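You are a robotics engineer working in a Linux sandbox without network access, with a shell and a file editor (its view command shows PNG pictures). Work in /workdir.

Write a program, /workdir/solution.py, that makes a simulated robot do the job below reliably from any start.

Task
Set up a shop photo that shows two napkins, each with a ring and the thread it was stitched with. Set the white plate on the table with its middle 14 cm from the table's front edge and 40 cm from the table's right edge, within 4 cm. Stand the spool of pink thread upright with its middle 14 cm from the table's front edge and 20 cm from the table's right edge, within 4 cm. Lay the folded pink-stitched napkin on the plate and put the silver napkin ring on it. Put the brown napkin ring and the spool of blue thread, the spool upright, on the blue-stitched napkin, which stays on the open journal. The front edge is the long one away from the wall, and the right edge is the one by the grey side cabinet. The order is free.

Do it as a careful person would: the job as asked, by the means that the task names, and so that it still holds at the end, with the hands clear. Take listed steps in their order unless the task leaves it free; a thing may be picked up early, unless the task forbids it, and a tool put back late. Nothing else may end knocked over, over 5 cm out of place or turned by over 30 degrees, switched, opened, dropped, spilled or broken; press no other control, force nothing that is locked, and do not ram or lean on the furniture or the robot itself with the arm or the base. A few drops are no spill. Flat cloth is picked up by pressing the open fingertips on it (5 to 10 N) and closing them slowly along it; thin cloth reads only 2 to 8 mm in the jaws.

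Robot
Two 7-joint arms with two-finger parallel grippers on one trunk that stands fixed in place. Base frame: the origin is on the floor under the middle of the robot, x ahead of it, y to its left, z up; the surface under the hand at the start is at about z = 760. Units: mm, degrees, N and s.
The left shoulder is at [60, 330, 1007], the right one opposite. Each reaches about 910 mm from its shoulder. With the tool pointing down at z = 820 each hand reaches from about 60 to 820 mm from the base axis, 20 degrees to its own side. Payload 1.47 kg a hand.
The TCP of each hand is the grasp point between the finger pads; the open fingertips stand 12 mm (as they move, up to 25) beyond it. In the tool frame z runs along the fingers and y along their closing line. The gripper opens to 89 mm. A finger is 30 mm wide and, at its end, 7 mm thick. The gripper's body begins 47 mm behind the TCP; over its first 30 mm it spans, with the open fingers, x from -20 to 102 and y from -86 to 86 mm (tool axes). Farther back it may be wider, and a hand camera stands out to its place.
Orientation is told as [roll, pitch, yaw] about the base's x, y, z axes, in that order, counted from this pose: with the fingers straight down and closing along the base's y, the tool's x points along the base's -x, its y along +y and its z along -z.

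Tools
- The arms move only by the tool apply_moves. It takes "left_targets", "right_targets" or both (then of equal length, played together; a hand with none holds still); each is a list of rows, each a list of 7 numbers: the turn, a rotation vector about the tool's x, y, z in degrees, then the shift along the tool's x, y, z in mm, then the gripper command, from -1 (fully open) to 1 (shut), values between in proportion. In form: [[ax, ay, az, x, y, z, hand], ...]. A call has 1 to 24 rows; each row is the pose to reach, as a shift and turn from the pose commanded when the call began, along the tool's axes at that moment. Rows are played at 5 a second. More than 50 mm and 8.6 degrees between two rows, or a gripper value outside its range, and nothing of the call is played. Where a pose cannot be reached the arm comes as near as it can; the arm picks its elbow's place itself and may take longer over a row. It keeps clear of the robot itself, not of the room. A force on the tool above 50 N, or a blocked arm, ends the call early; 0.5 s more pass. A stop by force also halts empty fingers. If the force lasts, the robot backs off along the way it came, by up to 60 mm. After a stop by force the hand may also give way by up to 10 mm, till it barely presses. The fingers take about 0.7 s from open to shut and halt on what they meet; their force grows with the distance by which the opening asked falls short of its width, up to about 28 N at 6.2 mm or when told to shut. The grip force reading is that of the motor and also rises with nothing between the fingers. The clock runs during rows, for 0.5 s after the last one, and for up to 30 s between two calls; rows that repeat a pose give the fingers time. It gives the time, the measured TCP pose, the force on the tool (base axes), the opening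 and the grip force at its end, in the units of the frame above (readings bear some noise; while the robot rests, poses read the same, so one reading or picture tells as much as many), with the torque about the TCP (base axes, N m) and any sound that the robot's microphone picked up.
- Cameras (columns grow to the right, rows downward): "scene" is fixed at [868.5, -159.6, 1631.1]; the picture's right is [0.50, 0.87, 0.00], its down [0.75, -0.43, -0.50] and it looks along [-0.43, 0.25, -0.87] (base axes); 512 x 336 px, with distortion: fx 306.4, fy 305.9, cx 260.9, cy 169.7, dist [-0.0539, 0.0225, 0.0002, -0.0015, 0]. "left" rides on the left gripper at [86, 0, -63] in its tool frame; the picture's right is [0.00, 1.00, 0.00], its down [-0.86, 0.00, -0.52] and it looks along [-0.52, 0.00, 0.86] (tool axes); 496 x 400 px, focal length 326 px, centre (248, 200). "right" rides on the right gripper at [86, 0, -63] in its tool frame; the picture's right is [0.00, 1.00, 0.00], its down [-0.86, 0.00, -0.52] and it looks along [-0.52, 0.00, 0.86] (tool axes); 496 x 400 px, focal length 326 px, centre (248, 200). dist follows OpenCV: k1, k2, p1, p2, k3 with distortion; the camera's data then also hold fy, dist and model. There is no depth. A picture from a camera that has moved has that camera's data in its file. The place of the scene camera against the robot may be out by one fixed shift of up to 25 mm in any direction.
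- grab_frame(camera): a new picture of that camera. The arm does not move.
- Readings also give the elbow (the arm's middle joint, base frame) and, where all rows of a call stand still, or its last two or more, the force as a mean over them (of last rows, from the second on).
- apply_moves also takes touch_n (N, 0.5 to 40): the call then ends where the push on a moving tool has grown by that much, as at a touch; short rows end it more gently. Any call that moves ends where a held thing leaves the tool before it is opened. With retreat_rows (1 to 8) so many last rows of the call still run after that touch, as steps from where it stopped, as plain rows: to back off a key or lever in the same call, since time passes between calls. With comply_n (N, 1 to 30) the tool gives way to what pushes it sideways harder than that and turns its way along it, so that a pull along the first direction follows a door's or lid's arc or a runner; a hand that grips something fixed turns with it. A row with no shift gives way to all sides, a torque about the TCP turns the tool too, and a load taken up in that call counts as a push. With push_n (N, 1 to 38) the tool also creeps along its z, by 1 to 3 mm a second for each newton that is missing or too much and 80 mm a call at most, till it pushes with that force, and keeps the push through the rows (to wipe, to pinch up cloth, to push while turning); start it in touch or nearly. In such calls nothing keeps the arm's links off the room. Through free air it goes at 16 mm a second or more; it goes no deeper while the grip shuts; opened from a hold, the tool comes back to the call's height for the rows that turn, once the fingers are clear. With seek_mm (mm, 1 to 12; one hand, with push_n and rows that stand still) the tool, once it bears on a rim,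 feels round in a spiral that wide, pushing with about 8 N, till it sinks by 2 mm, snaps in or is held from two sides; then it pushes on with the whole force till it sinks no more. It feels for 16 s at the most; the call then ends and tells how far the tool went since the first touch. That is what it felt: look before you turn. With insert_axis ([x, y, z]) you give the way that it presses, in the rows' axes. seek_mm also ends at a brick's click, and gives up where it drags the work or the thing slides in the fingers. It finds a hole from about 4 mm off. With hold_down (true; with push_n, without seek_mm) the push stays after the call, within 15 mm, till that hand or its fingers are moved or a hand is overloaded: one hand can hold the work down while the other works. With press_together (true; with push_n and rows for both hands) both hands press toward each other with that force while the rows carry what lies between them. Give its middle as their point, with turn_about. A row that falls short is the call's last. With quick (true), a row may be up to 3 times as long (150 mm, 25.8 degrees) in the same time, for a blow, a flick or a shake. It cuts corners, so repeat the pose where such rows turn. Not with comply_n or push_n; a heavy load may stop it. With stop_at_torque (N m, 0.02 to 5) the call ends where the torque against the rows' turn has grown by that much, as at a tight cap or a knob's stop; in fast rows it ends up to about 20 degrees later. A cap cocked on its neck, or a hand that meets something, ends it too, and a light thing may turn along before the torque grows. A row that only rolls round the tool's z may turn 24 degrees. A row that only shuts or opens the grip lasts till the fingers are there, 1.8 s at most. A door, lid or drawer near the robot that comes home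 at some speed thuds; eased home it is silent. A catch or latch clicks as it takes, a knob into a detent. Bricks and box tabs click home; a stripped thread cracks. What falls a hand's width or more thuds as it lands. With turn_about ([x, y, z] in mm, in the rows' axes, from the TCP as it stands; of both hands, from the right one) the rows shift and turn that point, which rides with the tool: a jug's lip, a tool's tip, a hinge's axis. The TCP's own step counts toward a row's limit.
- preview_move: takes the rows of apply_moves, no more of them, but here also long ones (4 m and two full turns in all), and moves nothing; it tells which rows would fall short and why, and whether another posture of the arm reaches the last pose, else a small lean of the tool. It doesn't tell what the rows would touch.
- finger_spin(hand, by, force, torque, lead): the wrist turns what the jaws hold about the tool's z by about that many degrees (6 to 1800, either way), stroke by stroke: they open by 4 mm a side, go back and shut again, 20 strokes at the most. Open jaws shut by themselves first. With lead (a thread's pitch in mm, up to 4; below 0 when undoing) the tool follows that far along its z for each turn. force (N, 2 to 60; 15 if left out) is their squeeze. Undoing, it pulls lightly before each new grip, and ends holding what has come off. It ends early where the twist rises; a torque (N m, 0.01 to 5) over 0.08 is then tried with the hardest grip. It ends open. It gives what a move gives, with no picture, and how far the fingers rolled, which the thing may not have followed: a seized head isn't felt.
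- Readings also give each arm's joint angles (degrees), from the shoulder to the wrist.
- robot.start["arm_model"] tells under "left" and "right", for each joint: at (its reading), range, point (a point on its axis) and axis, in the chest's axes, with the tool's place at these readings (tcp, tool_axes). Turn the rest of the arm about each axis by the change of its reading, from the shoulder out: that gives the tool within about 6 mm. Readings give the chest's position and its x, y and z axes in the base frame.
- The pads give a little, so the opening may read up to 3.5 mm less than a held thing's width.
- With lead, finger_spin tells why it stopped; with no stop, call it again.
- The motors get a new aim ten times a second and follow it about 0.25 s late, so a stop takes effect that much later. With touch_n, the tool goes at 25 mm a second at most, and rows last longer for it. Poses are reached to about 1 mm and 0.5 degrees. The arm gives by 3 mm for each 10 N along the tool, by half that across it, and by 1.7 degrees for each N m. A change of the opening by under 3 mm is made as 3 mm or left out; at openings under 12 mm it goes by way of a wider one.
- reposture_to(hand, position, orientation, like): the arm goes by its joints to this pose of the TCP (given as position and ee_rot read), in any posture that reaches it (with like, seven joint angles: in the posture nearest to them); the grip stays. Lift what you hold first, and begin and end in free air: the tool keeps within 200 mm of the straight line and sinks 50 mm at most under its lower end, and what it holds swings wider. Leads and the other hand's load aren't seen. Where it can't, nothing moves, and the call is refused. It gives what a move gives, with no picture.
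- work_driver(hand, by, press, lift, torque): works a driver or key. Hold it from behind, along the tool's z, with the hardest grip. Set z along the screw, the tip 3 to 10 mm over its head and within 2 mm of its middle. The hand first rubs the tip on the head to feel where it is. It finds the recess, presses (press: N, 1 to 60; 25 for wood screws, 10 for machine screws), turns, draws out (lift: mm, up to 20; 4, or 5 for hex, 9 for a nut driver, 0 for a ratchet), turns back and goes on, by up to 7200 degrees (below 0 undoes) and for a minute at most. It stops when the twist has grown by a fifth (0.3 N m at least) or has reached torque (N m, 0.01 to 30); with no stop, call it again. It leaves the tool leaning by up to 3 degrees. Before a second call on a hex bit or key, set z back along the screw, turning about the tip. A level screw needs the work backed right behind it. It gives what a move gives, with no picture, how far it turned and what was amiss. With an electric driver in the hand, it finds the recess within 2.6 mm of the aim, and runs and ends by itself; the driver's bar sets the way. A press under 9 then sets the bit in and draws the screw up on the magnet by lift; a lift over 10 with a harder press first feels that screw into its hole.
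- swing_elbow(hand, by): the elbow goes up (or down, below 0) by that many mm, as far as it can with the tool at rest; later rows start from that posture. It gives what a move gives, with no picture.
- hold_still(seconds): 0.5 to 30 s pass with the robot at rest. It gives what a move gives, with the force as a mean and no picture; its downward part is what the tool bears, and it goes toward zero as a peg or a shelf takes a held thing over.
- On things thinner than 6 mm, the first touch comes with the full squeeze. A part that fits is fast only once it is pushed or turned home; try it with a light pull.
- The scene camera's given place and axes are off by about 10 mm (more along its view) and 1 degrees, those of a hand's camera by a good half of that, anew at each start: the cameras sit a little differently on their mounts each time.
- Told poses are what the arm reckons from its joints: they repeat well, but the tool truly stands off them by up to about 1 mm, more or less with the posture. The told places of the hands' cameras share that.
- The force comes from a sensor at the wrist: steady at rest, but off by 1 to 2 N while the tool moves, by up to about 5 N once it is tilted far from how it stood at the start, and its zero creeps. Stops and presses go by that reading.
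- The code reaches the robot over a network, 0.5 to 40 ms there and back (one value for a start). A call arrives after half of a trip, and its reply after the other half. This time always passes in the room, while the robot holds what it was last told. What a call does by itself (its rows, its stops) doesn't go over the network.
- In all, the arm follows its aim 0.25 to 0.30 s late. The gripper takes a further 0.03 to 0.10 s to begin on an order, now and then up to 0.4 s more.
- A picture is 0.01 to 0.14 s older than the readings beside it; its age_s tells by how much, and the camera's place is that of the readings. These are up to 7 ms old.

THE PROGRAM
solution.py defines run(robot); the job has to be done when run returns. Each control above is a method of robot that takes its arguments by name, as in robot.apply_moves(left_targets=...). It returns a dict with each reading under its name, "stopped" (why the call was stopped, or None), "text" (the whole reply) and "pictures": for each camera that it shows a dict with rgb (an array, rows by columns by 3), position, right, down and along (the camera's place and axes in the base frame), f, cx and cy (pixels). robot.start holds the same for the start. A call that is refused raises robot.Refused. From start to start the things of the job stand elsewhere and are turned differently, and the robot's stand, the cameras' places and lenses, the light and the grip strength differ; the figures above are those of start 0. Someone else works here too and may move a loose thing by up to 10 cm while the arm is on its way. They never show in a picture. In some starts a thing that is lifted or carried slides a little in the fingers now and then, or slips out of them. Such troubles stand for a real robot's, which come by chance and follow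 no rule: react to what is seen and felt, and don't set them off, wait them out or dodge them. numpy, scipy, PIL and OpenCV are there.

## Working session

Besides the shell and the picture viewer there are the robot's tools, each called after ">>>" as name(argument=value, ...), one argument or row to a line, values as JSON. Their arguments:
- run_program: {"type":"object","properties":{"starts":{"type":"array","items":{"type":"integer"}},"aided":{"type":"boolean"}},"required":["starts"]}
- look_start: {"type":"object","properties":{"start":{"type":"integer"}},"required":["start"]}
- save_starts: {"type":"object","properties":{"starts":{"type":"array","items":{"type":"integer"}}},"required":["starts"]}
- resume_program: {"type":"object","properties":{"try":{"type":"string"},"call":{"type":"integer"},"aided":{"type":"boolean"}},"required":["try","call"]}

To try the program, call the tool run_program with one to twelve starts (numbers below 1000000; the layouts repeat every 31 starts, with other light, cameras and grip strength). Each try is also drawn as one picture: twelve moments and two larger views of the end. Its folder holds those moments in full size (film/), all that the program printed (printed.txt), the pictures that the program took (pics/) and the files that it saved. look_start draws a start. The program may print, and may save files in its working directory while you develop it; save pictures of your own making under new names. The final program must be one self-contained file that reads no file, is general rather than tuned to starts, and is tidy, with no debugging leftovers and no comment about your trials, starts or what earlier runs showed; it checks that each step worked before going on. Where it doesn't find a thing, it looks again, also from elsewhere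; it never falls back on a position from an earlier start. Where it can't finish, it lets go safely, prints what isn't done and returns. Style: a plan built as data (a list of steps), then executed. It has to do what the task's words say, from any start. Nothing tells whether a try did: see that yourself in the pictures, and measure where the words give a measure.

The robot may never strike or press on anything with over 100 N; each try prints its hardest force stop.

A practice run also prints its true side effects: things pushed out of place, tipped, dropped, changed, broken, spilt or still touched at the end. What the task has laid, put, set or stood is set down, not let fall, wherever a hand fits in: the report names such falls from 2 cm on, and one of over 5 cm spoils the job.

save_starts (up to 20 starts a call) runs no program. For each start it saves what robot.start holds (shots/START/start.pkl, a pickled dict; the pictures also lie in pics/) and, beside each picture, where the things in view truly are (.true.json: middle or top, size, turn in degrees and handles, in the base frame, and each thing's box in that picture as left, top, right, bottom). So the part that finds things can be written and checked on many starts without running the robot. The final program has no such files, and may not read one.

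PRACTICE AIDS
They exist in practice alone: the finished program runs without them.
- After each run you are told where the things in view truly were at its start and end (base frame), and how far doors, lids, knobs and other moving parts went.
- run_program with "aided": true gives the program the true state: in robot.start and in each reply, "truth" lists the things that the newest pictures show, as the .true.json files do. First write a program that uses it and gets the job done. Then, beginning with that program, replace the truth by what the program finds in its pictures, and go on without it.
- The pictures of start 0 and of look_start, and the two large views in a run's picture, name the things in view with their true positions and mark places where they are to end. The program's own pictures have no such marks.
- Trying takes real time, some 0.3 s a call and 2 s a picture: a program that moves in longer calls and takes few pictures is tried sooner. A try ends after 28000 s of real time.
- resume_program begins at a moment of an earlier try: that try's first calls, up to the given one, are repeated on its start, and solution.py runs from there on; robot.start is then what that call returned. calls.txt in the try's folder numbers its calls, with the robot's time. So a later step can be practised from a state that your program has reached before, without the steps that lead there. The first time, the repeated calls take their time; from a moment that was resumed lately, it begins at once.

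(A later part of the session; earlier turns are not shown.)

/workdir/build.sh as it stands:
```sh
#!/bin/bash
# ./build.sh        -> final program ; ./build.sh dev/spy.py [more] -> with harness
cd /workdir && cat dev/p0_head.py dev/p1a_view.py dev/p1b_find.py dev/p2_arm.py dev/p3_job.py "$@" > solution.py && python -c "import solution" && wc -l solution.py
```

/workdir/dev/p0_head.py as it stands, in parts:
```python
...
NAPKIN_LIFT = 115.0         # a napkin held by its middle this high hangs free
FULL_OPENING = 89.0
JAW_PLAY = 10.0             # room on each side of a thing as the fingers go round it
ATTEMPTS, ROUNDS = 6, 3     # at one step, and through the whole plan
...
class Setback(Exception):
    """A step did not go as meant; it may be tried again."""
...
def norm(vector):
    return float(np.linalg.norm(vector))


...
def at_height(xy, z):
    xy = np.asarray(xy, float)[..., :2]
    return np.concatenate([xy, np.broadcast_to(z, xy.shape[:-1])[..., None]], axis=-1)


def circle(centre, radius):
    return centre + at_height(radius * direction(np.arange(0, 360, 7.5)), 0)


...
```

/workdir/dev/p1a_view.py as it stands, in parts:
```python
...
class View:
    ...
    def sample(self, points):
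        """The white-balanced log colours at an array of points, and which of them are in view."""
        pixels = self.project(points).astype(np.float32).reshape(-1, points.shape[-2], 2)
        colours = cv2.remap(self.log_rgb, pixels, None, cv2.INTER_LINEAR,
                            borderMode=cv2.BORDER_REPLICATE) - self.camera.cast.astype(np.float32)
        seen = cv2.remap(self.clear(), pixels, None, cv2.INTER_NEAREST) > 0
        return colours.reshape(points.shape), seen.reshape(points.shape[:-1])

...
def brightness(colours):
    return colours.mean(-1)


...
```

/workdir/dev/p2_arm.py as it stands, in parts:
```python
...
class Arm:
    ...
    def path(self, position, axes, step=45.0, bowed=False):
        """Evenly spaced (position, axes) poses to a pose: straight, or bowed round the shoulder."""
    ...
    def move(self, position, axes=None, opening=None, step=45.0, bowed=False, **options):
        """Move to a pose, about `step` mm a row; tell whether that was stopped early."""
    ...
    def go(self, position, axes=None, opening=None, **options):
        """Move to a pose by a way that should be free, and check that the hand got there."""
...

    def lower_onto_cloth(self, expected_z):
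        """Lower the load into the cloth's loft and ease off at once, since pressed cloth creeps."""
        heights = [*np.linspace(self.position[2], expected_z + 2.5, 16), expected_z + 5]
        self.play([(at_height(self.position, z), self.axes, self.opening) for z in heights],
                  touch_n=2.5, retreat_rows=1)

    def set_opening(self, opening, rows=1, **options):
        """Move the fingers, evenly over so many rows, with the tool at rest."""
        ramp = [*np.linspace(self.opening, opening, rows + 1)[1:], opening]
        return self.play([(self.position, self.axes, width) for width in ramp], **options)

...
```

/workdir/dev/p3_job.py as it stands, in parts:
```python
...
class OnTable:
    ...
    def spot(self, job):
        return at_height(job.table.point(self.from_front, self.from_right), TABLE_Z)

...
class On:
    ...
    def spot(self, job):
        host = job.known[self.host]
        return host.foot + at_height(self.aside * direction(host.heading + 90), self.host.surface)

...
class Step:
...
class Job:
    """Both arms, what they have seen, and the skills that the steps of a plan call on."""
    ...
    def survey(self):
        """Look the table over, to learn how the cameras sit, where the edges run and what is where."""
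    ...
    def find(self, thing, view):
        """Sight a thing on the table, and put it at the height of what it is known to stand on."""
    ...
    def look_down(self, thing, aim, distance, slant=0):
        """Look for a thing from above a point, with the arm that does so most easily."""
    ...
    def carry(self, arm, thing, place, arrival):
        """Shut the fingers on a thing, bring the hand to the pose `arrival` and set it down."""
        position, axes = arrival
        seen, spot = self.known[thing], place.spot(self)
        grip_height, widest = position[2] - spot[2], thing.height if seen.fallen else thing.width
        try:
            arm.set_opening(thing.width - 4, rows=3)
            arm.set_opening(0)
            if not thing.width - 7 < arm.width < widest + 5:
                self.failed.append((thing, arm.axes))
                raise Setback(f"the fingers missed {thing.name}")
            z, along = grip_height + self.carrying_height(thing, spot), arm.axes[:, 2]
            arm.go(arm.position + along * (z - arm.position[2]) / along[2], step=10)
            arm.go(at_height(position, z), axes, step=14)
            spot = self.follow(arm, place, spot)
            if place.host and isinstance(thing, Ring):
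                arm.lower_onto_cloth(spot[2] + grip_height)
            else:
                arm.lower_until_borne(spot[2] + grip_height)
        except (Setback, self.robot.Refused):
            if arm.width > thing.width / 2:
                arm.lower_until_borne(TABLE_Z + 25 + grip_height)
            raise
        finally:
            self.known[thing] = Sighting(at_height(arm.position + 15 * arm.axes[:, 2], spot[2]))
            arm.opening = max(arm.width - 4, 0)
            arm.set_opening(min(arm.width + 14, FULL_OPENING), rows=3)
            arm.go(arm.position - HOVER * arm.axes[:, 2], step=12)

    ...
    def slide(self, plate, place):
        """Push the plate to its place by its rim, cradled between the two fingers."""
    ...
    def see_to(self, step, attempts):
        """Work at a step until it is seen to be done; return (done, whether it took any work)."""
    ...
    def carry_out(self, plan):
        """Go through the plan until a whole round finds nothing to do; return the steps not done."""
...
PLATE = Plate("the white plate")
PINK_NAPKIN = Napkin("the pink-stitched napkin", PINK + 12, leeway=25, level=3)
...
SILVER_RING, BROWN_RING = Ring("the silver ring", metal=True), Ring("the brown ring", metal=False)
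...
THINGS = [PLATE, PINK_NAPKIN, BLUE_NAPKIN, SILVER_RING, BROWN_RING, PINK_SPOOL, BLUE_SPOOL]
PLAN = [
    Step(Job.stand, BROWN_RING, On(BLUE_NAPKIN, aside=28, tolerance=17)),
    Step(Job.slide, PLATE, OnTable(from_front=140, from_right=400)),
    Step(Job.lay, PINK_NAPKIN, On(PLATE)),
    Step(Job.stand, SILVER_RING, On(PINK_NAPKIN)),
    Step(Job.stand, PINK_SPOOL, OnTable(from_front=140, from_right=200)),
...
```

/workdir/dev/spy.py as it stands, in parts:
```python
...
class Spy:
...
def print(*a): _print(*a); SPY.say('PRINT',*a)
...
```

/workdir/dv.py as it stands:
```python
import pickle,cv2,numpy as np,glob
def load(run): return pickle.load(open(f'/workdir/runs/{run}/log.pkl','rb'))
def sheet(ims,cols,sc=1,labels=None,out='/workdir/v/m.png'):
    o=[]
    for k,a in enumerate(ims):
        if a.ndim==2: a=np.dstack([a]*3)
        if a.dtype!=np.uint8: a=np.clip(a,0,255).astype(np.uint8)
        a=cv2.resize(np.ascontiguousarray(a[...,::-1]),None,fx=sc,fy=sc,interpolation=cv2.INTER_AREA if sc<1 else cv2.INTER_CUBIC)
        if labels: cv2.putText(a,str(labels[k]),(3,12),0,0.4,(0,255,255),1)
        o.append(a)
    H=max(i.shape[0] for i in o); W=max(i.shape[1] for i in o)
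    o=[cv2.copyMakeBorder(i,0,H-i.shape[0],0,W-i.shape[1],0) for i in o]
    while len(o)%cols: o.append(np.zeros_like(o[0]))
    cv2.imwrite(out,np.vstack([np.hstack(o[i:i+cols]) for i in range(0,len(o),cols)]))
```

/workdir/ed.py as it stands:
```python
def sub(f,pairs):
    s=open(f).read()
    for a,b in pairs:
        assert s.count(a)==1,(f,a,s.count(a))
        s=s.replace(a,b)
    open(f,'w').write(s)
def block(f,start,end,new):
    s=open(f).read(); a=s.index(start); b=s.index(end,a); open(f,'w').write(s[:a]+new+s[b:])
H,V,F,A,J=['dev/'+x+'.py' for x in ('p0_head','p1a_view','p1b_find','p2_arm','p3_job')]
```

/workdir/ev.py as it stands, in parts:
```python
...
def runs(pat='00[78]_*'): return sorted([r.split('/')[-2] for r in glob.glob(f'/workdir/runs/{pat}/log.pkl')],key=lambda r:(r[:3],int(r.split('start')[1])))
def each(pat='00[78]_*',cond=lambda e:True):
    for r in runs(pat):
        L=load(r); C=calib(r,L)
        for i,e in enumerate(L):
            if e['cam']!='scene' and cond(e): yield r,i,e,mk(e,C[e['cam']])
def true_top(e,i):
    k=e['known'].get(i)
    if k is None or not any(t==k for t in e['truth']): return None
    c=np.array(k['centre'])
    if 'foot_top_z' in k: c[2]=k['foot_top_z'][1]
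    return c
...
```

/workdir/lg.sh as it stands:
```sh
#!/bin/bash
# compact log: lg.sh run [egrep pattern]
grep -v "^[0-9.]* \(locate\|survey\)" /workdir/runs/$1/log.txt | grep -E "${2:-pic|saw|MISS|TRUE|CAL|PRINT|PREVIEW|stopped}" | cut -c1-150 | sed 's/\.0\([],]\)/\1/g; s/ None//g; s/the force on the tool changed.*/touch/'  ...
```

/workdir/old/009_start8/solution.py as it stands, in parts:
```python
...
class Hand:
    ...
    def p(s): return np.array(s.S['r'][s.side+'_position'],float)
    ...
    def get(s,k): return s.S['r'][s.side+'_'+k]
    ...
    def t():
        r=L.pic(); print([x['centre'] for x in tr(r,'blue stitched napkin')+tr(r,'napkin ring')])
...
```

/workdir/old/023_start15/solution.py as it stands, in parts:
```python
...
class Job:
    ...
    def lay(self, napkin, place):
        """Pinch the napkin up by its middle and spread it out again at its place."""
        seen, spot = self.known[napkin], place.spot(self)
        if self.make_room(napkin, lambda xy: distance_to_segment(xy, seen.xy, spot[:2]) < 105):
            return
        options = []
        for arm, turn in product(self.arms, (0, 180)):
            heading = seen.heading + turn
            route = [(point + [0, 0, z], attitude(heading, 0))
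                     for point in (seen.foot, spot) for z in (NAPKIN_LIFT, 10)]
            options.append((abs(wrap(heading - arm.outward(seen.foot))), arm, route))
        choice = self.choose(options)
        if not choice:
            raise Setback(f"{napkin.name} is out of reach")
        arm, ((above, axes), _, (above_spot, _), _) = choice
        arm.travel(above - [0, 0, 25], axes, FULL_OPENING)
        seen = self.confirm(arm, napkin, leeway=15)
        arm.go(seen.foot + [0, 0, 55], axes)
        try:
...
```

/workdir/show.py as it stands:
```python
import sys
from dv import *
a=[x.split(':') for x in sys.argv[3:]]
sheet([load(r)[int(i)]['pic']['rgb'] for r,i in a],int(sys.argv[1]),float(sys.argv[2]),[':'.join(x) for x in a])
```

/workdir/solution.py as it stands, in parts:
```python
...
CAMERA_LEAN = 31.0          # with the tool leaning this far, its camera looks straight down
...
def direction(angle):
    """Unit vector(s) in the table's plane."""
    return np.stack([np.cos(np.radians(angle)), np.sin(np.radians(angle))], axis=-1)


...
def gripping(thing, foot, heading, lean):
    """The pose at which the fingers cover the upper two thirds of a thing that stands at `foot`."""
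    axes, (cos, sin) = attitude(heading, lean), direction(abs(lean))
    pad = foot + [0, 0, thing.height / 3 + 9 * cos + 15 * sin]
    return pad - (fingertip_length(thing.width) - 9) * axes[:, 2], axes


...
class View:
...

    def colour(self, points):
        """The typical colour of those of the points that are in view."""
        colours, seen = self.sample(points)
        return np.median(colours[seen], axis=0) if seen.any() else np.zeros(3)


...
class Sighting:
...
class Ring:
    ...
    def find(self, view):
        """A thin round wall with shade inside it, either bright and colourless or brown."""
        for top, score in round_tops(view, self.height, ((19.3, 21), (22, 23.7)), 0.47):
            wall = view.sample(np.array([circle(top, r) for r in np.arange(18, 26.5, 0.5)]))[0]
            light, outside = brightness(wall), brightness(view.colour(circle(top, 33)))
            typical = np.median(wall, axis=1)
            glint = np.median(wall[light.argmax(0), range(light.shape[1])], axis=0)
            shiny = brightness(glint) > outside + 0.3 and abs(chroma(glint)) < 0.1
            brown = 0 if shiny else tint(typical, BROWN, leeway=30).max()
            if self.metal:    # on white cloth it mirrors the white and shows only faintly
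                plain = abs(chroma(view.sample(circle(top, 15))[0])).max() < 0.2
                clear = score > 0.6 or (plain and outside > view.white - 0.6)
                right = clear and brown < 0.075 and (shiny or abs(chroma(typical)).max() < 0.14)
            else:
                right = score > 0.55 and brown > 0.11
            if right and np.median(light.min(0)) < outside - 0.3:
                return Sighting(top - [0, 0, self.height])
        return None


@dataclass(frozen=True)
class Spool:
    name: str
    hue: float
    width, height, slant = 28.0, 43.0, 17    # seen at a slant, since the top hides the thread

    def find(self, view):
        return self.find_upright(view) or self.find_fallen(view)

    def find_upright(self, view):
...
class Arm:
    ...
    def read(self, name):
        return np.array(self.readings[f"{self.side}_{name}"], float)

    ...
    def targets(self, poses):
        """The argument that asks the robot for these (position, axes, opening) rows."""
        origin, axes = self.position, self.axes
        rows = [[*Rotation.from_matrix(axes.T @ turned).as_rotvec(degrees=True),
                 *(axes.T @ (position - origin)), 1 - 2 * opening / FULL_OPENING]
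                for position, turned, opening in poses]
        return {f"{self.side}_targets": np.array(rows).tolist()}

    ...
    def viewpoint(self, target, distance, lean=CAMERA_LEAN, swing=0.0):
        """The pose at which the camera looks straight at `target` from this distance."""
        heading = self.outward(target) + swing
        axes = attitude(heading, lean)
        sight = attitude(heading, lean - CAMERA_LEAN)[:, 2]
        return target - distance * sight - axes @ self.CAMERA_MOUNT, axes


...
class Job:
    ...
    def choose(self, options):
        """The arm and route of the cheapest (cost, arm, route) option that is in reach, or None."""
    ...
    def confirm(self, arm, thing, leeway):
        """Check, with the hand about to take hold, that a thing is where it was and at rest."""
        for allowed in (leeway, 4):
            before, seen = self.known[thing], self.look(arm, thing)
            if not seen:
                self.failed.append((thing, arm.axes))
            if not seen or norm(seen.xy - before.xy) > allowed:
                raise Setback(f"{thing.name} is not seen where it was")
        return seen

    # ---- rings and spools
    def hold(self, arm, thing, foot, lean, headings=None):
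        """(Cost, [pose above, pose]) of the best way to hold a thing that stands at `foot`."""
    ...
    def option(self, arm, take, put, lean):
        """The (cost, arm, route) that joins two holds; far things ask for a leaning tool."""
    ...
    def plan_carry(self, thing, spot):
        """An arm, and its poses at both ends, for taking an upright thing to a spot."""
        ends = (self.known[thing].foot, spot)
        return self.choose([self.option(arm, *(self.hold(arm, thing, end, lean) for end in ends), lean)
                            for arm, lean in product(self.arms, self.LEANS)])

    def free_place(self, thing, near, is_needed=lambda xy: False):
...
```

>>> run_program(
  starts=[115],
  aided=true,
)

```text
start 115: the program ran to its end; ended at 620 s after 493 calls; force stops 0; side effects: none; picture: runs/038_start115/film.png
truly, at the start (base frame, mm): white plate middle [483.0, 62.0, 768.0], turned -171.0 degrees; table front strip top [445.0, 580.0, 760.0], turned -90.0 degrees; thread spool middle [626.0, -137.0, 783.0], turned 23.0 degrees; thread spool middle [718.0, -143.0, 783.0], turned 91.0 degrees; blue stitched napkin middle [866.0, 93.0, 785.0], its own corners [[950.0, 68.0, 783.0], [948.0, 74.0, 785.0], [944.0, 71.0, 786.0], [945.0, 69.0, 786.0]], 27% lying open; napkin ring middle [535.0, -132.0, 774.0], turned -97.0 degrees; pink stitched napkin middle [445.0, 460.0, 762.0], its own corners [[358.0, 460.0, 761.0], [361.0, 455.0, 762.0], [363.0, 458.0, 763.0], [362.0, 461.0, 763.0]], 27% lying open; napkin ring middle [349.0, -146.0, 774.0], turned -137.0 degrees; left clip lever middle [662.0, 398.0, 788.0], turned to -1.4 degrees (shut -29.0, open 20.0); binder clip middle [649.0, 406.0, 780.0], turned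 -123.0 degrees; right clip lever middle [664.0, 20.0, 788.0], turned to -1.3 degrees (shut -29.0, open 20.0); binder clip middle [652.0, 11.0, 780.0], turned -52.0 degrees
truly, at the end (base frame, mm): white plate middle [450.0, 202.0, 768.0], turned -169.0 degrees; table front strip top [445.0, 580.0, 760.0], turned -90.0 degrees; thread spool middle [626.0, -137.0, 783.0], turned 23.0 degrees; thread spool middle [718.0, -143.0, 783.0], turned 91.0 degrees; blue stitched napkin middle [868.0, 104.0, 785.0], its own corners [[952.0, 80.0, 783.0], [950.0, 85.0, 785.0], [947.0, 84.0, 786.0], [947.0, 81.0, 786.0]], 27% lying open; napkin ring middle [872.0, 132.0, 799.0], turned -59.0 degrees; art journal middle [819.0, 116.0, 775.0], turned -90.0 degrees; stained plastic board middle [827.0, 79.0, 767.0], turned -90.0 degrees; glass work board middle [866.0, 201.0, 764.0], turned -90.0 degrees; napkin box lid middle [800.0, 343.0, 808.0], turned to -0.0 degrees (shut 0.0, open 150.0); journal cover middle [820.0, 325.0, 776.0], turned to -0.0 degrees (shut 180.0, open 0.0); clear napkin box middle [804.0, 344.0, 795.0], turned -76.0 degrees; red stitched napkin middle [804.0, 345.0, 786.0], its own corners [[730.0, 389.0, 786.0], [730.0, 386.0, 786.0], [734.0, 387.0, 788.0], [734.0, 390.0, 788.0]], 27% lying open; frosted plastic board middle [819.0, 359.0, 767.0], turned -90.0 degrees; ink bottle middle [1031.0, -40.0, 799.0], turned -10.0 degrees; wire basket middle [1040.0, -62.0, 802.0], turned -117.0 degrees
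truly, parts that move: left clip lever turns from -29 (shut) to 20 (open) degrees: -1.4 at the start, -1.4 to -1.4 on the way, -1.4 at the end; right clip lever turns from -29 (shut) to 20 (open) degrees: -1.3 at the start, -1.3 to -1.3 on the way, -1.3 at the end; napkin box lid turns from 0 (shut) to 150 (open) degrees: -0 at the start, -0 to -0 on the way, -0 at the end; journal cover turns from 180 (shut) to 0 (open) degrees: -0 at the start, -0 to -0 on the way, -0 at the end; basket handle turns from 0 (shut) to 180 (open) degrees: -0 at the start, -0 to -0 on the way, -0 at the end
pnap [(0, 0, 782.0), (3, 0, 782.0), (5, 12, 782.0), (7, 22, 782.0), (12, 22, 782.0), (12, 27, 784.0)] [425.0, 125.0, 773.0]
bnap [(0, 0, 799.0), (3, 0, 799.0), (5, 1, 799.0), (7, 0, 799.0), (12, 10, 799.0), (12, 0, 799.0)] [868.0, 104.0, 785.0]
```

```bash
cd /workdir && mv runs/038_* old/ && cat > /tmp/e.py <<'EOF'
import sys; sys.path.insert(0,'/workdir')
from ed import *
block(A,"    def lower_onto_cloth(","    def set_opening","")
sub(J,[('''            if place.host and isinstance(thing, Ring):
                arm.lower_onto_cloth(spot[2] + grip_height)
''','''            if place.host and isinstance(thing, Ring):    # pressed down, it would shove the cloth
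                arm.move(at_height(arm.position, spot[2] + LOFT + grip_height), step=3, touch_n=2.5)
''')])
sub(H,[("FULL_OPENING = 89.0\n","LOFT = 3.5                  # how much higher folded cloth stands while nothing weighs on it\nFULL_OPENING = 89.0\n")])
EOF
python /tmp/e.py && cat > dev/x12.py <<'EOF'
# re-lay from the plate, then napkin dropped in mid carry
_fol=Job.follow; DROP=[None]
def fol(s,arm,place,spot):
    if DROP[0] is not None and place.host is PLATE:
        arm.go(arm.position+[0,DROP[0],0],step=14); DROP[0]=None; arm.set_opening(30); arm.set_opening(0); raise Setback('dropped')
    return _fol(s,arm,place,spot)
Job.follow=fol
def run(robot):
    global SPY
    S=SPY=Spy(robot)
    def tell(w):
        job.look_down(PINK_NAPKIN,np.array(S.known['pnap']['centre']),330)
        q=S.known['pnap']; print(w,q['centre'],q['top_z'],q['lies_open'],S.known['plate']['centre'],S.known['silver']['centre'],len(S.log)-1,S.last['clock'])
    try:
        job=Job(S,THINGS); job.survey(); job.see_to(PLAN[1],3)
        job.see_to(Step(Job.lay,PINK_NAPKIN,On(PLATE,aside=38*(-1)**int(S.start['left_position'][0]))),2); job.see_to(PLAN[3],2); tell('off')
        print(job.carry_out(PLAN[1:4])); tell('relaid')
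        job.see_to(Step(Job.lay,PINK_NAPKIN,OnTable(135,660)),3); tell('back')
        DROP[0]=(230,130,40)[int(S.start['left_position'][1])%3]; print(DROP)
        print(job.carry_out(PLAN[1:4])); tell('dropped')
    except Exception: print('EXC',traceback.format_exc()[-600:])
    pickle.dump(S.log,open('log.pkl','wb'))
EOF
./build.sh dev/spy.py dev/x12.py
```

```text
1319 solution.py
```

>>> run_program(
  starts=[115,116],
  aided=true,
)

```text
start 115: the program ran to its end; ended at 1161 s after 845 calls; force stops 0; side effects: none; picture: runs/039_start115/film.png
truly, at the start (base frame, mm): white plate middle [483.0, 62.0, 768.0], turned -171.0 degrees; table front strip top [445.0, 580.0, 760.0], turned -90.0 degrees; thread spool middle [626.0, -137.0, 783.0], turned 23.0 degrees; thread spool middle [718.0, -143.0, 783.0], turned 91.0 degrees; blue stitched napkin middle [866.0, 93.0, 785.0], its own corners [[950.0, 68.0, 783.0], [948.0, 74.0, 785.0], [944.0, 71.0, 786.0], [945.0, 69.0, 786.0]], 27% lying open; napkin ring middle [535.0, -132.0, 774.0], turned -97.0 degrees; pink stitched napkin middle [445.0, 460.0, 762.0], its own corners [[358.0, 460.0, 761.0], [361.0, 455.0, 762.0], [363.0, 458.0, 763.0], [362.0, 461.0, 763.0]], 27% lying open; napkin ring middle [349.0, -146.0, 774.0], turned -137.0 degrees; left clip lever middle [662.0, 398.0, 788.0], turned to -1.4 degrees (shut -29.0, open 20.0); binder clip middle [649.0, 406.0, 780.0], turned -123.0 degrees; right clip lever middle [664.0, 20.0, 788.0], turned to -1.3 degrees (shut -29.0, open 20.0); binder clip middle [652.0, 11.0, 780.0], turned -52.0 degrees
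truly, at the end (base frame, mm): white plate middle [451.0, 203.0, 768.0], turned -169.0 degrees; table front strip top [445.0, 580.0, 760.0], turned -90.0 degrees; thread spool middle [626.0, -137.0, 783.0], turned 23.0 degrees; thread spool middle [718.0, -143.0, 783.0], turned 91.0 degrees; blue stitched napkin middle [866.0, 93.0, 785.0], its own corners [[950.0, 68.0, 783.0], [948.0, 74.0, 785.0], [944.0, 71.0, 786.0], [945.0, 69.0, 786.0]], 27% lying open; napkin ring middle [535.0, -132.0, 774.0], turned -97.0 degrees; pink stitched napkin middle [467.0, 242.0, 780.0], its own corners [[450.0, 244.0, 766.0], [443.0, 238.0, 767.0], [443.0, 242.0, 768.0], [441.0, 244.0, 769.0]], 16% lying open; napkin ring middle [395.0, 23.0, 774.0], turned -118.0 degrees; left clip lever middle [662.0, 398.0, 788.0], turned to -1.4 degrees (shut -29.0, open 20.0); binder clip middle [649.0, 406.0, 780.0], turned -123.0 degrees; right clip lever middle [664.0, 20.0, 788.0], turned to -1.3 degrees (shut -29.0, open 20.0); binder clip middle [652.0, 11.0, 780.0], turned -52.0 degrees; napkin box lid middle [800.0, 343.0, 808.0], turned to -0.0 degrees (shut 0.0, open 150.0); red stitched napkin middle [804.0, 345.0, 786.0], its own corners [[730.0, 389.0, 786.0], [730.0, 386.0, 786.0], [734.0, 387.0, 788.0], [734.0, 390.0, 788.0]], 27% lying open
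truly, parts that move: left clip lever turns from -29 (shut) to 20 (open) degrees: -1.4 at the start, -1.4 to -1.4 on the way, -1.4 at the end; right clip lever turns from -29 (shut) to 20 (open) degrees: -1.3 at the start, -1.3 to -1.3 on the way, -1.3 at the end; napkin box lid turns from 0 (shut) to 150 (open) degrees: -0 at the start, -0 to -0 on the way, -0 at the end; journal cover turns from 180 (shut) to 0 (open) degrees: -0 at the start, -0 to -0 on the way, -0 at the end; basket handle turns from 0 (shut) to 180 (open) degrees: -0 at the start, -0 to -0 on the way, -0 at the end
off [452.0, 243.0, 771.0] 785.0 0.26 [451.0, 203.0, 768.0] [453.0, 244.0, 783.0] 31 206.3
Setback with the pink-stitched napkin: the silver ring is not seen where it was
Setback with the pink-stitched napkin: the silver ring is not seen where it was
Setback with the pink-stitched napkin: the silver ring is not seen where it was
Setback with the pink-stitched napkin: the silver ring is not seen where it was
Setback with the pink-stitched napkin: the silver ring is not seen where it was
Setback with the pink-stitched napkin: the silver ring is not seen where it was
Setback with the pink-stitched napkin: the silver ring is not seen where it was
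Setback with the pink-stitched napkin: the silver ring is not seen where it was
Setback with the pink-stitched napkin: the silver ring is not seen where it was
Setback with the pink-stitched napkin: the silver ring is not seen where it was
Setback with the pink-stitched napkin: the silver ring is not seen where it was
Setback with the pink-stitched napkin: the silver ring is not seen where it was
Setback with the pink-stitched napkin: the silver ring is not seen where it was
Setback with the pink-stitched napkin: the silver ring is not seen where it was
[]
relaid [446.0, 195.0, 769.0] 784.0 0.26 [451.0, 204.0, 768.0] [445.0, 195.0, 782.0] 134 801.1
back [448.0, 464.0, 762.0] 772.0 0.26 [451.0, 203.0, 768.0] [395.0, 23.0, 774.0] 143 905.8
[40]
Setback with the pink-stitched napkin: dropped
Setback with the pink-stitched napkin: the pink-stitched napkin was not found
Setback with the pink-stitched napkin: the pink-stitched napkin was not found
Setback with the pink-stitched napkin: the pink-stitched napkin was not found
Setback with the pink-stitched napkin: the pink-stitched napkin was not found
[Step(skill=<function Job.lay at 0x7f0d3aa79120>, thing=Napkin(name='the pink-stitched napkin', hue=60, leeway=25, level=3), place=On(host=Plate(name='the white plate'), aside=0.0, tolerance=30.0)), Step(skill=<function Job.stand at 0x7f0d3aa78b80>, thing=Ring(name='the silver ring', metal=True), place=On(host=Napkin(name='the pink-stitched napkin', hue=60, leeway=25, level=3), aside=0.0, tolerance=30.0))]
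dropped [467.0, 242.0, 780.0] 801.0 0.16 [451.0, 203.0, 768.0] [395.0, 23.0, 774.0] 211 1161.2

start 116: the program ran to its end; ended at 565 s after 355 calls; force stops 0; side effects: none; picture: runs/039_start116/film.png
truly, at the start (base frame, mm): white plate middle [300.0, 109.0, 768.0], turned 11.0 degrees; table front strip top [345.0, 580.0, 760.0], turned -90.0 degrees; thread spool middle [553.0, -168.0, 783.0], turned -18.0 degrees; thread spool middle [769.0, -166.0, 783.0], turned -53.0 degrees; blue stitched napkin middle [766.0, 93.0, 785.0], its own corners [[850.0, 68.0, 783.0], [848.0, 74.0, 785.0], [844.0, 71.0, 786.0], [845.0, 69.0, 786.0]], 27% lying open; napkin ring middle [312.0, -141.0, 774.0], turned -115.0 degrees; pink stitched napkin middle [345.0, 460.0, 762.0], its own corners [[258.0, 460.0, 761.0], [261.0, 455.0, 762.0], [263.0, 458.0, 763.0], [262.0, 461.0, 763.0]], 27% lying open; napkin ring middle [442.0, -52.0, 774.0], turned -20.0 degrees; right clip lever middle [564.0, 20.0, 788.0], turned to -1.3 degrees (shut -29.0, open 20.0); binder clip middle [552.0, 11.0, 780.0], turned -52.0 degrees; left clip lever middle [562.0, 398.0, 788.0], turned to -1.4 degrees (shut -29.0, open 20.0); binder clip middle [549.0, 406.0, 780.0], turned -123.0 degrees; art journal middle [719.0, 116.0, 775.0], turned -90.0 degrees; napkin box lid middle [700.0, 343.0, 808.0], turned to -0.0 degrees (shut 0.0, open 150.0); stained plastic board middle [727.0, 79.0, 767.0], turned -90.0 degrees; clear napkin box middle [704.0, 344.0, 795.0], turned -76.0 degrees
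truly, at the end (base frame, mm): white plate middle [351.0, 205.0, 768.0], turned 11.0 degrees; table front strip top [345.0, 580.0, 760.0], turned -90.0 degrees; thread spool middle [553.0, -168.0, 783.0], turned -18.0 degrees; thread spool middle [769.0, -166.0, 783.0], turned -53.0 degrees; blue stitched napkin middle [766.0, 93.0, 785.0], its own corners [[850.0, 68.0, 783.0], [848.0, 74.0, 785.0], [844.0, 71.0, 786.0], [845.0, 69.0, 786.0]], 27% lying open; napkin ring middle [312.0, -141.0, 774.0], turned -115.0 degrees; pink stitched napkin middle [345.0, 208.0, 768.0], its own corners [[268.0, 204.0, 777.0], [268.0, 200.0, 779.0], [270.0, 203.0, 779.0], [269.0, 204.0, 783.0]], 26% lying open; napkin ring middle [345.0, 206.0, 782.0], turned 21.0 degrees; right clip lever middle [564.0, 20.0, 788.0], turned to -1.3 degrees (shut -29.0, open 20.0); binder clip middle [552.0, 11.0, 780.0], turned -52.0 degrees; left clip lever middle [562.0, 398.0, 788.0], turned to -1.4 degrees (shut -29.0, open 20.0); binder clip middle [549.0, 406.0, 780.0], turned -123.0 degrees
truly, parts that move: right clip lever turns from -29 (shut) to 20 (open) degrees: -1.3 at the start, -1.3 to -1.3 on the way, -1.3 at the end; left clip lever turns from -29 (shut) to 20 (open) degrees: -1.4 at the start, -1.4 to -1.4 on the way, -1.4 at the end; napkin box lid turns from 0 (shut) to 150 (open) degrees: -0 at the start, -0 to -0 on the way, -0 at the end; journal cover turns from 180 (shut) to 0 (open) degrees: -0 at the start, -0 to -0 on the way, -0 at the end; basket handle turns from 0 (shut) to 180 (open) degrees: -0 at the start, -0 to -0 on the way, -0 at the end
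Setback with the silver ring: the left hand was stopped in row 7 (left hand): the held thing left the tool
off [346.0, 169.0, 771.0] 787.0 0.25 [351.0, 205.0, 768.0] [346.0, 167.0, 782.0] 36 231.2
Setback with the pink-stitched napkin: the silver ring is not seen where it was
[]
relaid [345.0, 208.0, 768.0] 783.0 0.26 [351.0, 205.0, 768.0] [345.0, 206.0, 782.0] 66 489.3
Setback with the pink-stitched napkin: the silver ring is not seen where it was
Setback with the pink-stitched napkin: the silver ring is not seen where it was
Setback with the pink-stitched napkin: the silver ring is not seen where it was
back [345.0, 208.0, 768.0] 783.0 0.26 [351.0, 205.0, 768.0] [345.0, 206.0, 782.0] 77 551.3
[130]
[]
dropped [345.0, 208.0, 768.0] 783.0 0.26 [351.0, 205.0, 768.0] [345.0, 206.0, 782.0] 83 564.8
```

```bash
cd /workdir && ./lg.sh 039_start115 | grep -E "confirm:silver" | cut -c1-110 | head -8; ./lg.sh 039_start116 | grep -E "confirm:silver" | cut -c1-110 | head; A=$(./lg.sh 039_start115 | grep -E "confirm:silver.*MISS" | awk '{print "039_start115:"$2}' | sed -n '1p;2p;6p'); B=$(./lg.sh 039_start116 | grep -E "confirm:silver.*MISS" | awk '{print "039_start116:"$2}' | head -2); python show.py 3 0.8 $A $B 039_start115:211
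```

```text
pic 26 left confirm:silver stand:silver | saw silver [ 349.3 -146.9 760. ] 0 err 0.9 
pic 27 left confirm:silver stand:silver | saw silver [ 349.9 -146.8 760. ] 0 err 1.2 
pic 36 left confirm:silver stand:silver lay | saw silver [469.9 241.1 768. ] 0 err 17.1 WRONG
pic 40 left confirm:silver stand:silver lay | saw silver [469.8 240.7 768. ] 0 err 17.1 WRONG
pic 44 left confirm:silver stand:silver lay | saw silver [469.5 240.8 768. ] 0 err 16.8 WRONG
pic 50 left confirm:silver stand:silver lay | saw silver [469.7 241.3 768. ] 0 err 17.0 WRONG
pic 54 left confirm:silver stand:silver lay | saw silver [469.1 241.3 768. ] 0 err 16.4 WRONG
pic 58 left confirm:silver stand:silver lay | saw silver [469.4 241.1 768. ] 0 err 16.6 WRONG
pic 26 left confirm:silver stand:silver | saw silver [442.2 -52.2 760. ] 0 err 0.2 
pic 27 left confirm:silver stand:silver | saw silver [441.7 -52.2 760. ] 0 err 0.4 
pic 31 right confirm:silver stand:silver | saw silver [426.5 -8.8 760. ] 0 err 1.7 
pic 32 right confirm:silver stand:silver | saw silver [426.4 -8.7 760. ] 0 err 1.6 
pic 41 left confirm:silver stand:silver lay | saw silver [358.2 158.4 768. ] 0 err 14.9 
pic 45 right confirm:silver stand:silver lay | saw silver [348.4 166.8 768. ] 0 err 2.4 
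pic 46 right confirm:silver stand:silver lay | saw silver [347.5 167.3 768. ] 0 err 1.6 
pic 56 left confirm:silver stand:silver | saw silver [290.9 23.7 760. ] 0 err 0.3 
pic 57 left confirm:silver stand:silver | saw silver [291. 23.4 760. ] 0 err 0.6 
pic 69 left confirm:silver stand:silver lay | saw silver [357.7 198.9 768. ] 0 err 14.6 
```

View /workdir/v/m.png

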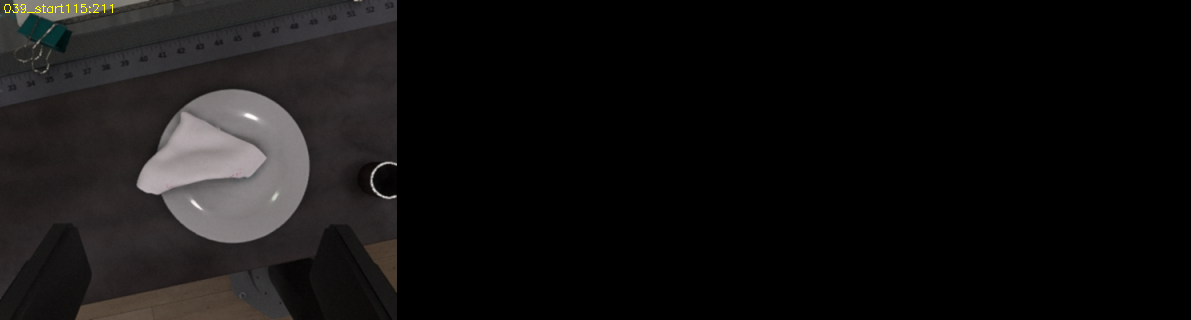

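```bash
cd /workdir && ./build.sh && cat ev.py | head -40 && cat > t13.py <<'EOF'
from ev import *
from multiprocessing import Pool
cv2.setNumThreads(1)
def rim(view,c):
    light = brightness(view.sample(np.array([circle(c, r) for r in np.arange(19, 25.5, 0.5)]))[0])
    return np.percentile(np.ptp(light, axis=0),30)
def job(r):
    out=[]
    for r,i,e,v in each(r,cond=lambda e:'silver' in e['tag'].split()[0] or 'brown' in e['tag'].split()[0] or 'pink' in e['tag'].split()[0]):
        if e['tag'].startswith('follow'): continue
        for k,th in (('silver',SILVER_RING),('brown',BROWN_RING)):
            q=e['known'].get(k); s=th.find(v)
            if not s or not q or 'foot_top_z' not in q: continue
            top=s.foot+[0,0,28]; c=np.array(q['centre']); z0,z1=q['foot_top_z']
            ea=norm((v.slide(top,z1)-c)[:2]); eb=norm((v.slide(top,z0)-c)[:2])
            if min(ea,eb)>6 or max(ea,eb)<6: continue
            out.append((r,i,k,'B' if eb<ea else 'A',round(max(ea,eb)),z0,round(rim(v,top),2),round(rim(v,s.foot),2),round(rim(v,v.slide(top,s.foot[2])+[0,0,28]),2)))
    return out
with Pool(2) as p: R=sum(p.map(job,runs('03[679]*')),[])
for h in 'AB':
    X=[x for x in R if x[3]==h]; d=np.array([x[8]-x[7] for x in X]); print(h,len(X),np.percentile(d,[0,2,10,50,90,98,100]).round(2))
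    for j in np.argsort(d if h=='B' else -d)[:6]: print('  ',*X[j])
EOF
time python t13.py
```

```text
1238 solution.py
import sys,os,time
from dv import *
src=''.join(open(f).read() for f in sorted(glob.glob('/workdir/dev/p[01]*.py')))
exec(src)
def fingers_of(p,A,w):
    tip=fingertip_length(w)
    sh=np.array([(x,w/2+y,z) for x in (-15,15) for z,t in ((tip,7),(tip-35,14),(-47,30)) for y in (0,t)])
    return [p+(sh*[1,s,1])@A.T for s in (1,-1)]
def mk(e,cam):
    c=e['cam']; r=e['read']; A=Rotation.from_euler('xyz',r[c+'_ee_rot'],degrees=True).as_matrix()@POINTING_DOWN
    return View(e['pic'],cam,fingers_of(np.array(r[c+'_position']),A,r[c+'_gripper_width']))
def calib(run,L):
    f=f'/workdir/runs/{run}/cal2.pkl'
    if not os.path.exists(f):
        out={}
        for c in ('left','right'):
            cam=Camera(); n=cam.calibrate([mk(e,cam) for e in L if e['cam']==c and e['tag'] in ('calib','survey','bnap')]); out[c]=(cam.mount_error,cam.cast,n)
        pickle.dump(out,open(f,'wb'))
    out={}
    for c,(m,w,n) in pickle.load(open(f,'rb')).items():
        out[c]=Camera(); out[c].mount_error=m; out[c].cast=w; out[c].n=n; out[c].white=np.median([mk(e,out[c]).white for e in L if e['cam']==c][:6])
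    return out
def runs(pat='00[78]_*'): return sorted([r.split('/')[-2] for r in glob.glob(f'/workdir/runs/{pat}/log.pkl')],key=lambda r:(r[:3],int(r.split('start')[1])))
def each(pat='00[78]_*',cond=lambda e:True):
    for r in runs(pat):
        L=load(r); C=calib(r,L)
        for i,e in enumerate(L):
            if e['cam']!='scene' and cond(e): yield r,i,e,mk(e,C[e['cam']])
def true_top(e,i):
    k=e['known'].get(i)
    if k is None or not any(t==k for t in e['truth']): return None
    c=np.array(k['centre'])
    if 'foot_top_z' in k: c[2]=k['foot_top_z'][1]
    return c
def pc(a): return np.round(np.percentile(a,[0,2,10,50,90,98,100],axis=0).T,3).tolist() if len(a) else None
np.set_printoptions(precision=2,suppress=True,linewidth=200)multiprocessing.pool.RemoteTraceback: 
"""
Traceback (most recent call last):
  File "/workdir/t13.py", line 11, in job
    for k,th in (('silver',SILVER_RING),('brown',BROWN_RING)):
                           ^^^^^^^^^^^
NameError: name 'SILVER_RING' is not defined
"""

The above exception was the direct cause of the following exception:

Traceback (most recent call last):
  File "/workdir/t13.py", line 19, in <module>
    with Pool(2) as p: R=sum(p.map(job,runs('03[679]*')),[])
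                             ~~~~~^^^^^^^^^^^^^^^^^^^^^^
NameError: name 'SILVER_RING' is not defined

real	0m7.109s
user	0m12.495s
sys	0m0.521s
```

```bash
cd /workdir && sed -i "s/SILVER_RING/Ring('s',True)/; s/BROWN_RING/Ring('b',False)/" t13.py && time python t13.py
```

```text
A 91 [-0.64 -0.61 -0.54 -0.42 -0.15 -0.08  0.  ]
   039_start115 86 silver A 7 768.0 0.39 0.13 0.13
   037_start119 41 silver A 30 768.0 0.55 0.08 0.01
   037_start120 45 silver A 32 768.0 0.58 0.1 0.02
   037_start115 41 silver A 33 768.0 0.49 0.11 0.03
   036_start108 41 silver A 30 768.0 0.74 0.11 0.02
   037_start111 44 silver A 32 768.0 0.58 0.1 0.01
B 23 [0.17 0.18 0.27 0.56 0.82 0.9  0.9 ]
   037_start113 59 silver B 7 768.0 0.24 0.16 0.33
   037_start113 41 silver B 7 768.0 0.22 0.17 0.36
   039_start115 111 silver B 15 768.0 0.21 0.11 0.32
   039_start115 75 silver B 17 768.0 0.32 0.06 0.57
   039_start115 114 silver B 20 768.0 0.3 0.09 0.63
   039_start115 40 silver B 18 768.0 0.33 0.07 0.61
real	1m3.355s
user	1m50.003s
sys	0m1.597s
```

```bash
cd /workdir && cat > /tmp/e.py <<'EOF'
import sys; sys.path.insert(0,'/workdir')
from ed import *
sub(F,[('''            if right and np.median(light.min(0)) < outside - 0.3:
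                return Sighting(top - [0, 0, self.height])
        return None
''','''            if right and np.median(light.min(0)) < outside - 0.3:
                return Sighting(self.foot(view, top))
        return None

    def foot(self, view, middle):
        """Where it stands, given the middle of one of its edges; on white the lower one shows best."""
        def contrast(centre):
            colours = view.sample(np.array([circle(centre, r) for r in np.arange(19, 25.5, 0.5)]))[0]
            return np.percentile(np.ptp(brightness(colours), axis=0), 30)

        up = np.array([0, 0, self.height])
        below, beyond = middle - up, view.slide(middle, middle[2] - self.height)
        return beyond if contrast(beyond + up) > contrast(below) + 0.1 else below
''')])
sub(J,[('''            if not seen:
                self.failed.append((thing, arm.axes))
            if not seen or norm(seen.xy - before.xy) > allowed:
                raise''','''            if not seen or norm(seen.xy - before.xy) > allowed:
                if not seen or self.unlucky:    # perhaps it shows badly from this side
                    self.failed.append((thing, arm.axes))
                raise''')])
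EOF
python /tmp/e.py && ./build.sh && awk 'length>100{print FILENAME": "FNR": "length}' solution.py | wc -l; python -m pyflakes solution.py; python -m pycodestyle --version; (time python fe.py '03[679]*' silver,brown 6) 2>&1 | cut -c1-170
```

```text
1248 solution.py
17
== silver full 387 missed 28 wrong 0 err [ 0.   0.3  0.5  1.7  4.1  5.3 11.6] t 0.27
   level err near [-8.0, -8.0, -8.0, 0.0, 0.0, 8.0, 17.0]
   miss 039_start115 107 locate:pnap obl 0.01 h 246 
   miss 039_start115 74 locate:silver lay obl 0.01 h 222 
   miss 039_start115 60 locate:pnap obl 0.02 h 247 
   miss 039_start115 109 locate:silver lay obl 0.04 h 350 
   miss 039_start115 83 locate:silver lay obl 0.04 h 351 
   miss 039_start115 112 locate:silver lay obl 0.06 h 222 
   off 037_start117 33 confirm:silver stand:silver vis 0.73 obl 1.01 err 14 [414. -22. 760.] 
== brown full 278 missed 0 wrong 0 err [0.1 0.3 0.5 1.4 3.7 4.6 6.2] t 0.00
   level err near [-17.0, -17.0, -17.0, 0.0, 0.0, 0.0, 0.0]

real	3m19.082s
user	5m28.216s
sys	0m7.091s
python3.13: No module named pyflakes
python3.13: No module named pycodestyle
```

```bash
cd /workdir && grep -c MISS runs/03[1267]*/log.txt | tr '\n' ' ' | sed 's/runs\///g; s/\/log.txt//g'; echo; grep -h "MISS\|WRONG" runs/03[1267]*/log.txt | cut -c1-70 | sort | uniq -c; grep -h CAL runs/03[1267]*/log.txt | awk '{print $3}' | sort -n | head -5 | tr '\n' ' '; grep -c PREVIEW runs/03[67]*/log.txt | cut -d: -f2 | tr '\n' ' '; awk 'length>100{print FNR": "$0}' solution.py
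```

```text
031_start16:0 031_start25:0 031_start3:0 031_start30:0 032_start101:0 032_start102:0 032_start103:0 032_start104:1 032_start105:0 032_start30:0 036_start106:1 036_start107:0 036_start108:0 036_start109:0 036_start110:0 036_start133:0 037_start111:0 037_start112:0 037_start113:0 037_start114:0 037_start115:0 037_start116:0 037_start117:0 037_start119:0 037_start120:0 037_start122:0 
      1    MISS brown
      1    MISS pink
      1    saw pnap [327.5 182.9 766. ] 180  err 28.7 WRONG
      1    saw pnap [347.2 160.7 766. ] 180  err 44.3 WRONG
      1    saw pnap [358.5 158.9 766. ] 95  err 45.5 WRONG
328 389 456 464 477 0 0 0 0 0 0 0 0 0 0 0 0 0 0 0 0 239:         """(Contrast, heading of a diagonal, middle) of the square that stands out most in a layer."""
240:         ticks = self.cell * np.arange(-int(0.85 * side / self.cell), int(0.85 * side / self.cell) + 1)
244:             inner, outer = (np.clip(np.minimum(way * depth, 10 - way * depth), 0, 2) for way in (1, -1))
352:         """Where it stands, given the middle of one of its edges; on white the lower one shows best."""
354:             colours = view.sample(np.array([circle(centre, r) for r in np.arange(19, 25.5, 0.5)]))[0]
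406:         """Whether the end of a fallen spool that lies toward its heading is the one with the hole."""
491:             votes = np.convolve(np.histogram(offsets, np.arange(-1000.5, 1001))[0], np.ones(5), "same")
722:         return f"{self.from_front} mm from the front edge and {self.from_right} mm from the right one"
794:         """Look the table over, to learn how the cameras sit, where the edges run and what is where."""
856:         choice = self.choose([(abs(abs(lean - CAMERA_LEAN) - slant) + 12 * (arm is not self.at_work),
858:                               for arm in self.arms for lean in (0, 12, 22, CAMERA_LEAN, 40, 48, 60)])
871:             looks += [(last + at_height(110 * direction(angle), 0), 280) for angle in (0, 90, 180, 270)]
927:         return self.choose([self.option(arm, *(self.hold(arm, thing, end, lean) for end in ends), lean)
943:         """Set aside the rings and spools that stand where room is needed; tell if there were any."""
1044:             spot, heading, by_ends = places[arm].spot(self), seen.heading + 90 * quarter, quarter % 2
1079:             above, arrival = position + [0, 0, 45], gripping(spool, place.spot(self), heading, last_lean)
1202:         """Go through the plan until a whole round finds nothing to do; return the steps not done."""
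```

```bash
cd /workdir && for r in $(grep -l WRONG runs/03[1267]*/log.txt | cut -d/ -f2); do echo $r; ./lg.sh $r | grep WRONG; done; for r in runs/03[1267]*; do ./lg.sh $(basename $r) | grep "follow.*saw"; done | cut -c1-200; sed -n '/^def shared_details/q;p' dev/p1a_view.py | wc -l
```

```text
036_start106
pic 59 left locate:pink | saw pnap [347.2 160.7 766. ] 180 err 44.3 WRONG | saw pink [352. 1.8 760. ] 0 err 1.0 
037_start112
pic 65 left locate:pink | saw pnap [358.5 158.9 766. ] 95 err 45.5 WRONG | saw pink [355.4 2.9 760. ] 0 err 1.2 
037_start117
pic 60 left locate:pink | saw pnap [327.5 182.9 766. ] 180 err 28.7 WRONG | saw pink [355.1 2.1 760. ] 0 err 2.2 
pic 33 right follow stand:blue | TRUE blue [810, -143, 783] -> [805, 59, 827] 0 | saw bnap [819.7 98.3 783. ] -15 err 6.5 
pic 34 left follow stand:blue | TRUE blue [593, -182, 783] -> [755, 11, 828] 0 | saw bnap [768.8 36.3 783. ] -15 err 7.3 
pic 53 left follow stand:blue | TRUE blue [697, -161, 783] -> [805, 59, 829] 0 | saw bnap [819.3 87.5 783. ] -15 err 6.4 
183
```

```bash
cd /workdir && cat > /tmp/e.py <<'EOF'
import sys; sys.path.insert(0,'/workdir')
from ed import *
sub(V,[('''"""(Contrast, heading of a diagonal, middle) of the square that stands out most in a layer."""
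        ticks = self.cell * np.arange(-int(0.85 * side / self.cell), int(0.85 * side / self.cell) + 1)
''','''"""(Contrast, heading of a diagonal, middle) of the square that stands out most."""
        cells = int(0.85 * side / self.cell)
        ticks = self.cell * np.arange(-cells, cells + 1)
'''),
("inner, outer = (np.clip(np.minimum(way * depth, 10 - way * depth), 0, 2) for way in (1, -1))",
 "inner, outer = (np.clip(np.minimum(gap, 10 - gap), 0, 2) for gap in (depth, -depth))"),
('''    def colour(self, points):''','''    def band(self, centre, inner, outer):
        """The colours on a level ring between two radii, with one row for each radius."""
        return self.sample(np.array([circle(centre, r) for r in np.arange(inner, outer, 0.5)]))[0]

    def colour(self, points):''')])
sub(F,[("wall = view.sample(np.array([circle(top, r) for r in np.arange(18, 26.5, 0.5)]))[0]","wall = view.band(top, 18, 26.5)"),
('''"""Where it stands, given the middle of one of its edges; on white the lower one shows best."""''','''"""Where it stands, given the middle of either edge; on white, the lower shows best."""'''),
('''            colours = view.sample(np.array([circle(centre, r) for r in np.arange(19, 25.5, 0.5)]))[0]
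            return np.percentile(np.ptp(brightness(colours), axis=0), 30)''','''            return np.percentile(np.ptp(brightness(view.band(centre, 19, 25.5)), axis=0), 30)'''),
("Whether the end of a fallen spool that lies toward its heading is the one with the hole.","Whether the end of a fallen spool that lies toward its heading has the hole in it."),
('''            votes = np.convolve(np.histogram(offsets, np.arange(-1000.5, 1001))[0], np.ones(5), "same")
''','''            counts, _ = np.histogram(offsets, np.arange(-1000.5, 1001))
            votes = np.convolve(counts, np.ones(5), "same")
''')])
sub(J,[('''mm from the front edge and {self.from_right} mm from the right one"''','''mm from the front edge, {self.from_right} mm from the right"'''),
("Look the table over, to learn how the cameras sit, where the edges run and what is where.","Look the table over: learn how the cameras sit, where the edges run, what is where."),
('''        choice = self.choose([(abs(abs(lean - CAMERA_LEAN) - slant) + 12 * (arm is not self.at_work),
                               arm, [arm.viewpoint(target, distance, lean)])
                              for arm in self.arms for lean in (0, 12, 22, CAMERA_LEAN, 40, 48, 60)])
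''','''        choice = self.choose(
            [(abs(abs(lean - CAMERA_LEAN) - slant) + 12 * (arm is not self.at_work),
              arm, [arm.viewpoint(target, distance, lean)])
             for arm, lean in product(self.arms, (0, 12, 22, CAMERA_LEAN, 40, 48, 60))])
'''),
("looks += [(last + at_height(110 * direction(angle), 0), 280) for angle in (0, 90, 180, 270)]","looks += [(beside, 280) for beside in circle(last, 110)[::12]]"),
('''        ends = (self.known[thing].foot, spot)
        return self.choose([self.option(arm, *(self.hold(arm, thing, end, lean) for end in ends), lean)
                            for arm, lean in product(self.arms, self.LEANS)])
''','''        options = []
        for arm, lean in product(self.arms, self.LEANS):
            take, put = (self.hold(arm, thing, end, lean) for end in (self.known[thing].foot, spot))
            options.append(self.option(arm, take, put, lean))
        return self.choose(options)
'''),
("Set aside the rings and spools that stand where room is needed; tell if there were any.","Set aside any rings and spools that stand where room is needed; tell if there were."),
('''            spot, heading, by_ends = places[arm].spot(self), seen.heading + 90 * quarter, quarter % 2
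''','''            heading, by_ends = seen.heading + 90 * quarter, quarter % 2
            spot = places[arm].spot(self)
'''),
('''            above, arrival = position + [0, 0, 45], gripping(spool, place.spot(self), heading, last_lean)
''','''            above = position + [0, 0, 45]
            arrival = gripping(spool, place.spot(self), heading, last_lean)
'''),
("Go through the plan until a whole round finds nothing to do; return the steps not done.","Go through the plan until a round finds nothing to do; return the steps not done.")])
EOF
python /tmp/e.py && ./build.sh && awk 'length>100{print FNR": "$0}' solution.py; python - <<'EOF'
import ast,re,collections
s=open('/workdir/solution.py').read(); t=ast.parse(s)
words=collections.Counter(re.findall(r'\w+',s))
for n in ast.walk(t):
    if isinstance(n,(ast.FunctionDef,ast.ClassDef)) and words[n.name]<2: print('unused',n.name)
    if isinstance(n,(ast.Import,ast.ImportFrom)):
        for a in n.names:
            if words[a.asname or a.name]<2: print('unused import',a.name)
    if isinstance(n,ast.FunctionDef):
        st={x.id for x in ast.walk(n) if isinstance(x,ast.Name) and isinstance(x.ctx,ast.Store)}|{a.arg for a in n.args.args}
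        ld={x.id for x in ast.walk(n) if isinstance(x,ast.Name) and isinstance(x.ctx,ast.Load)}
        if st-ld-{'_','self'}: print(n.name,st-ld-{'_','self'})
for n in t.body:
    if isinstance(n,ast.Assign):
        for x in ast.walk(n.targets[0]):
            if isinstance(x,ast.Name) and words[x.id]<2: print('unused const',x.id)
EOF
cp -r dev dev_bak4; cp solution.py sol_v1.py
```

```text
1258 solution.py
```

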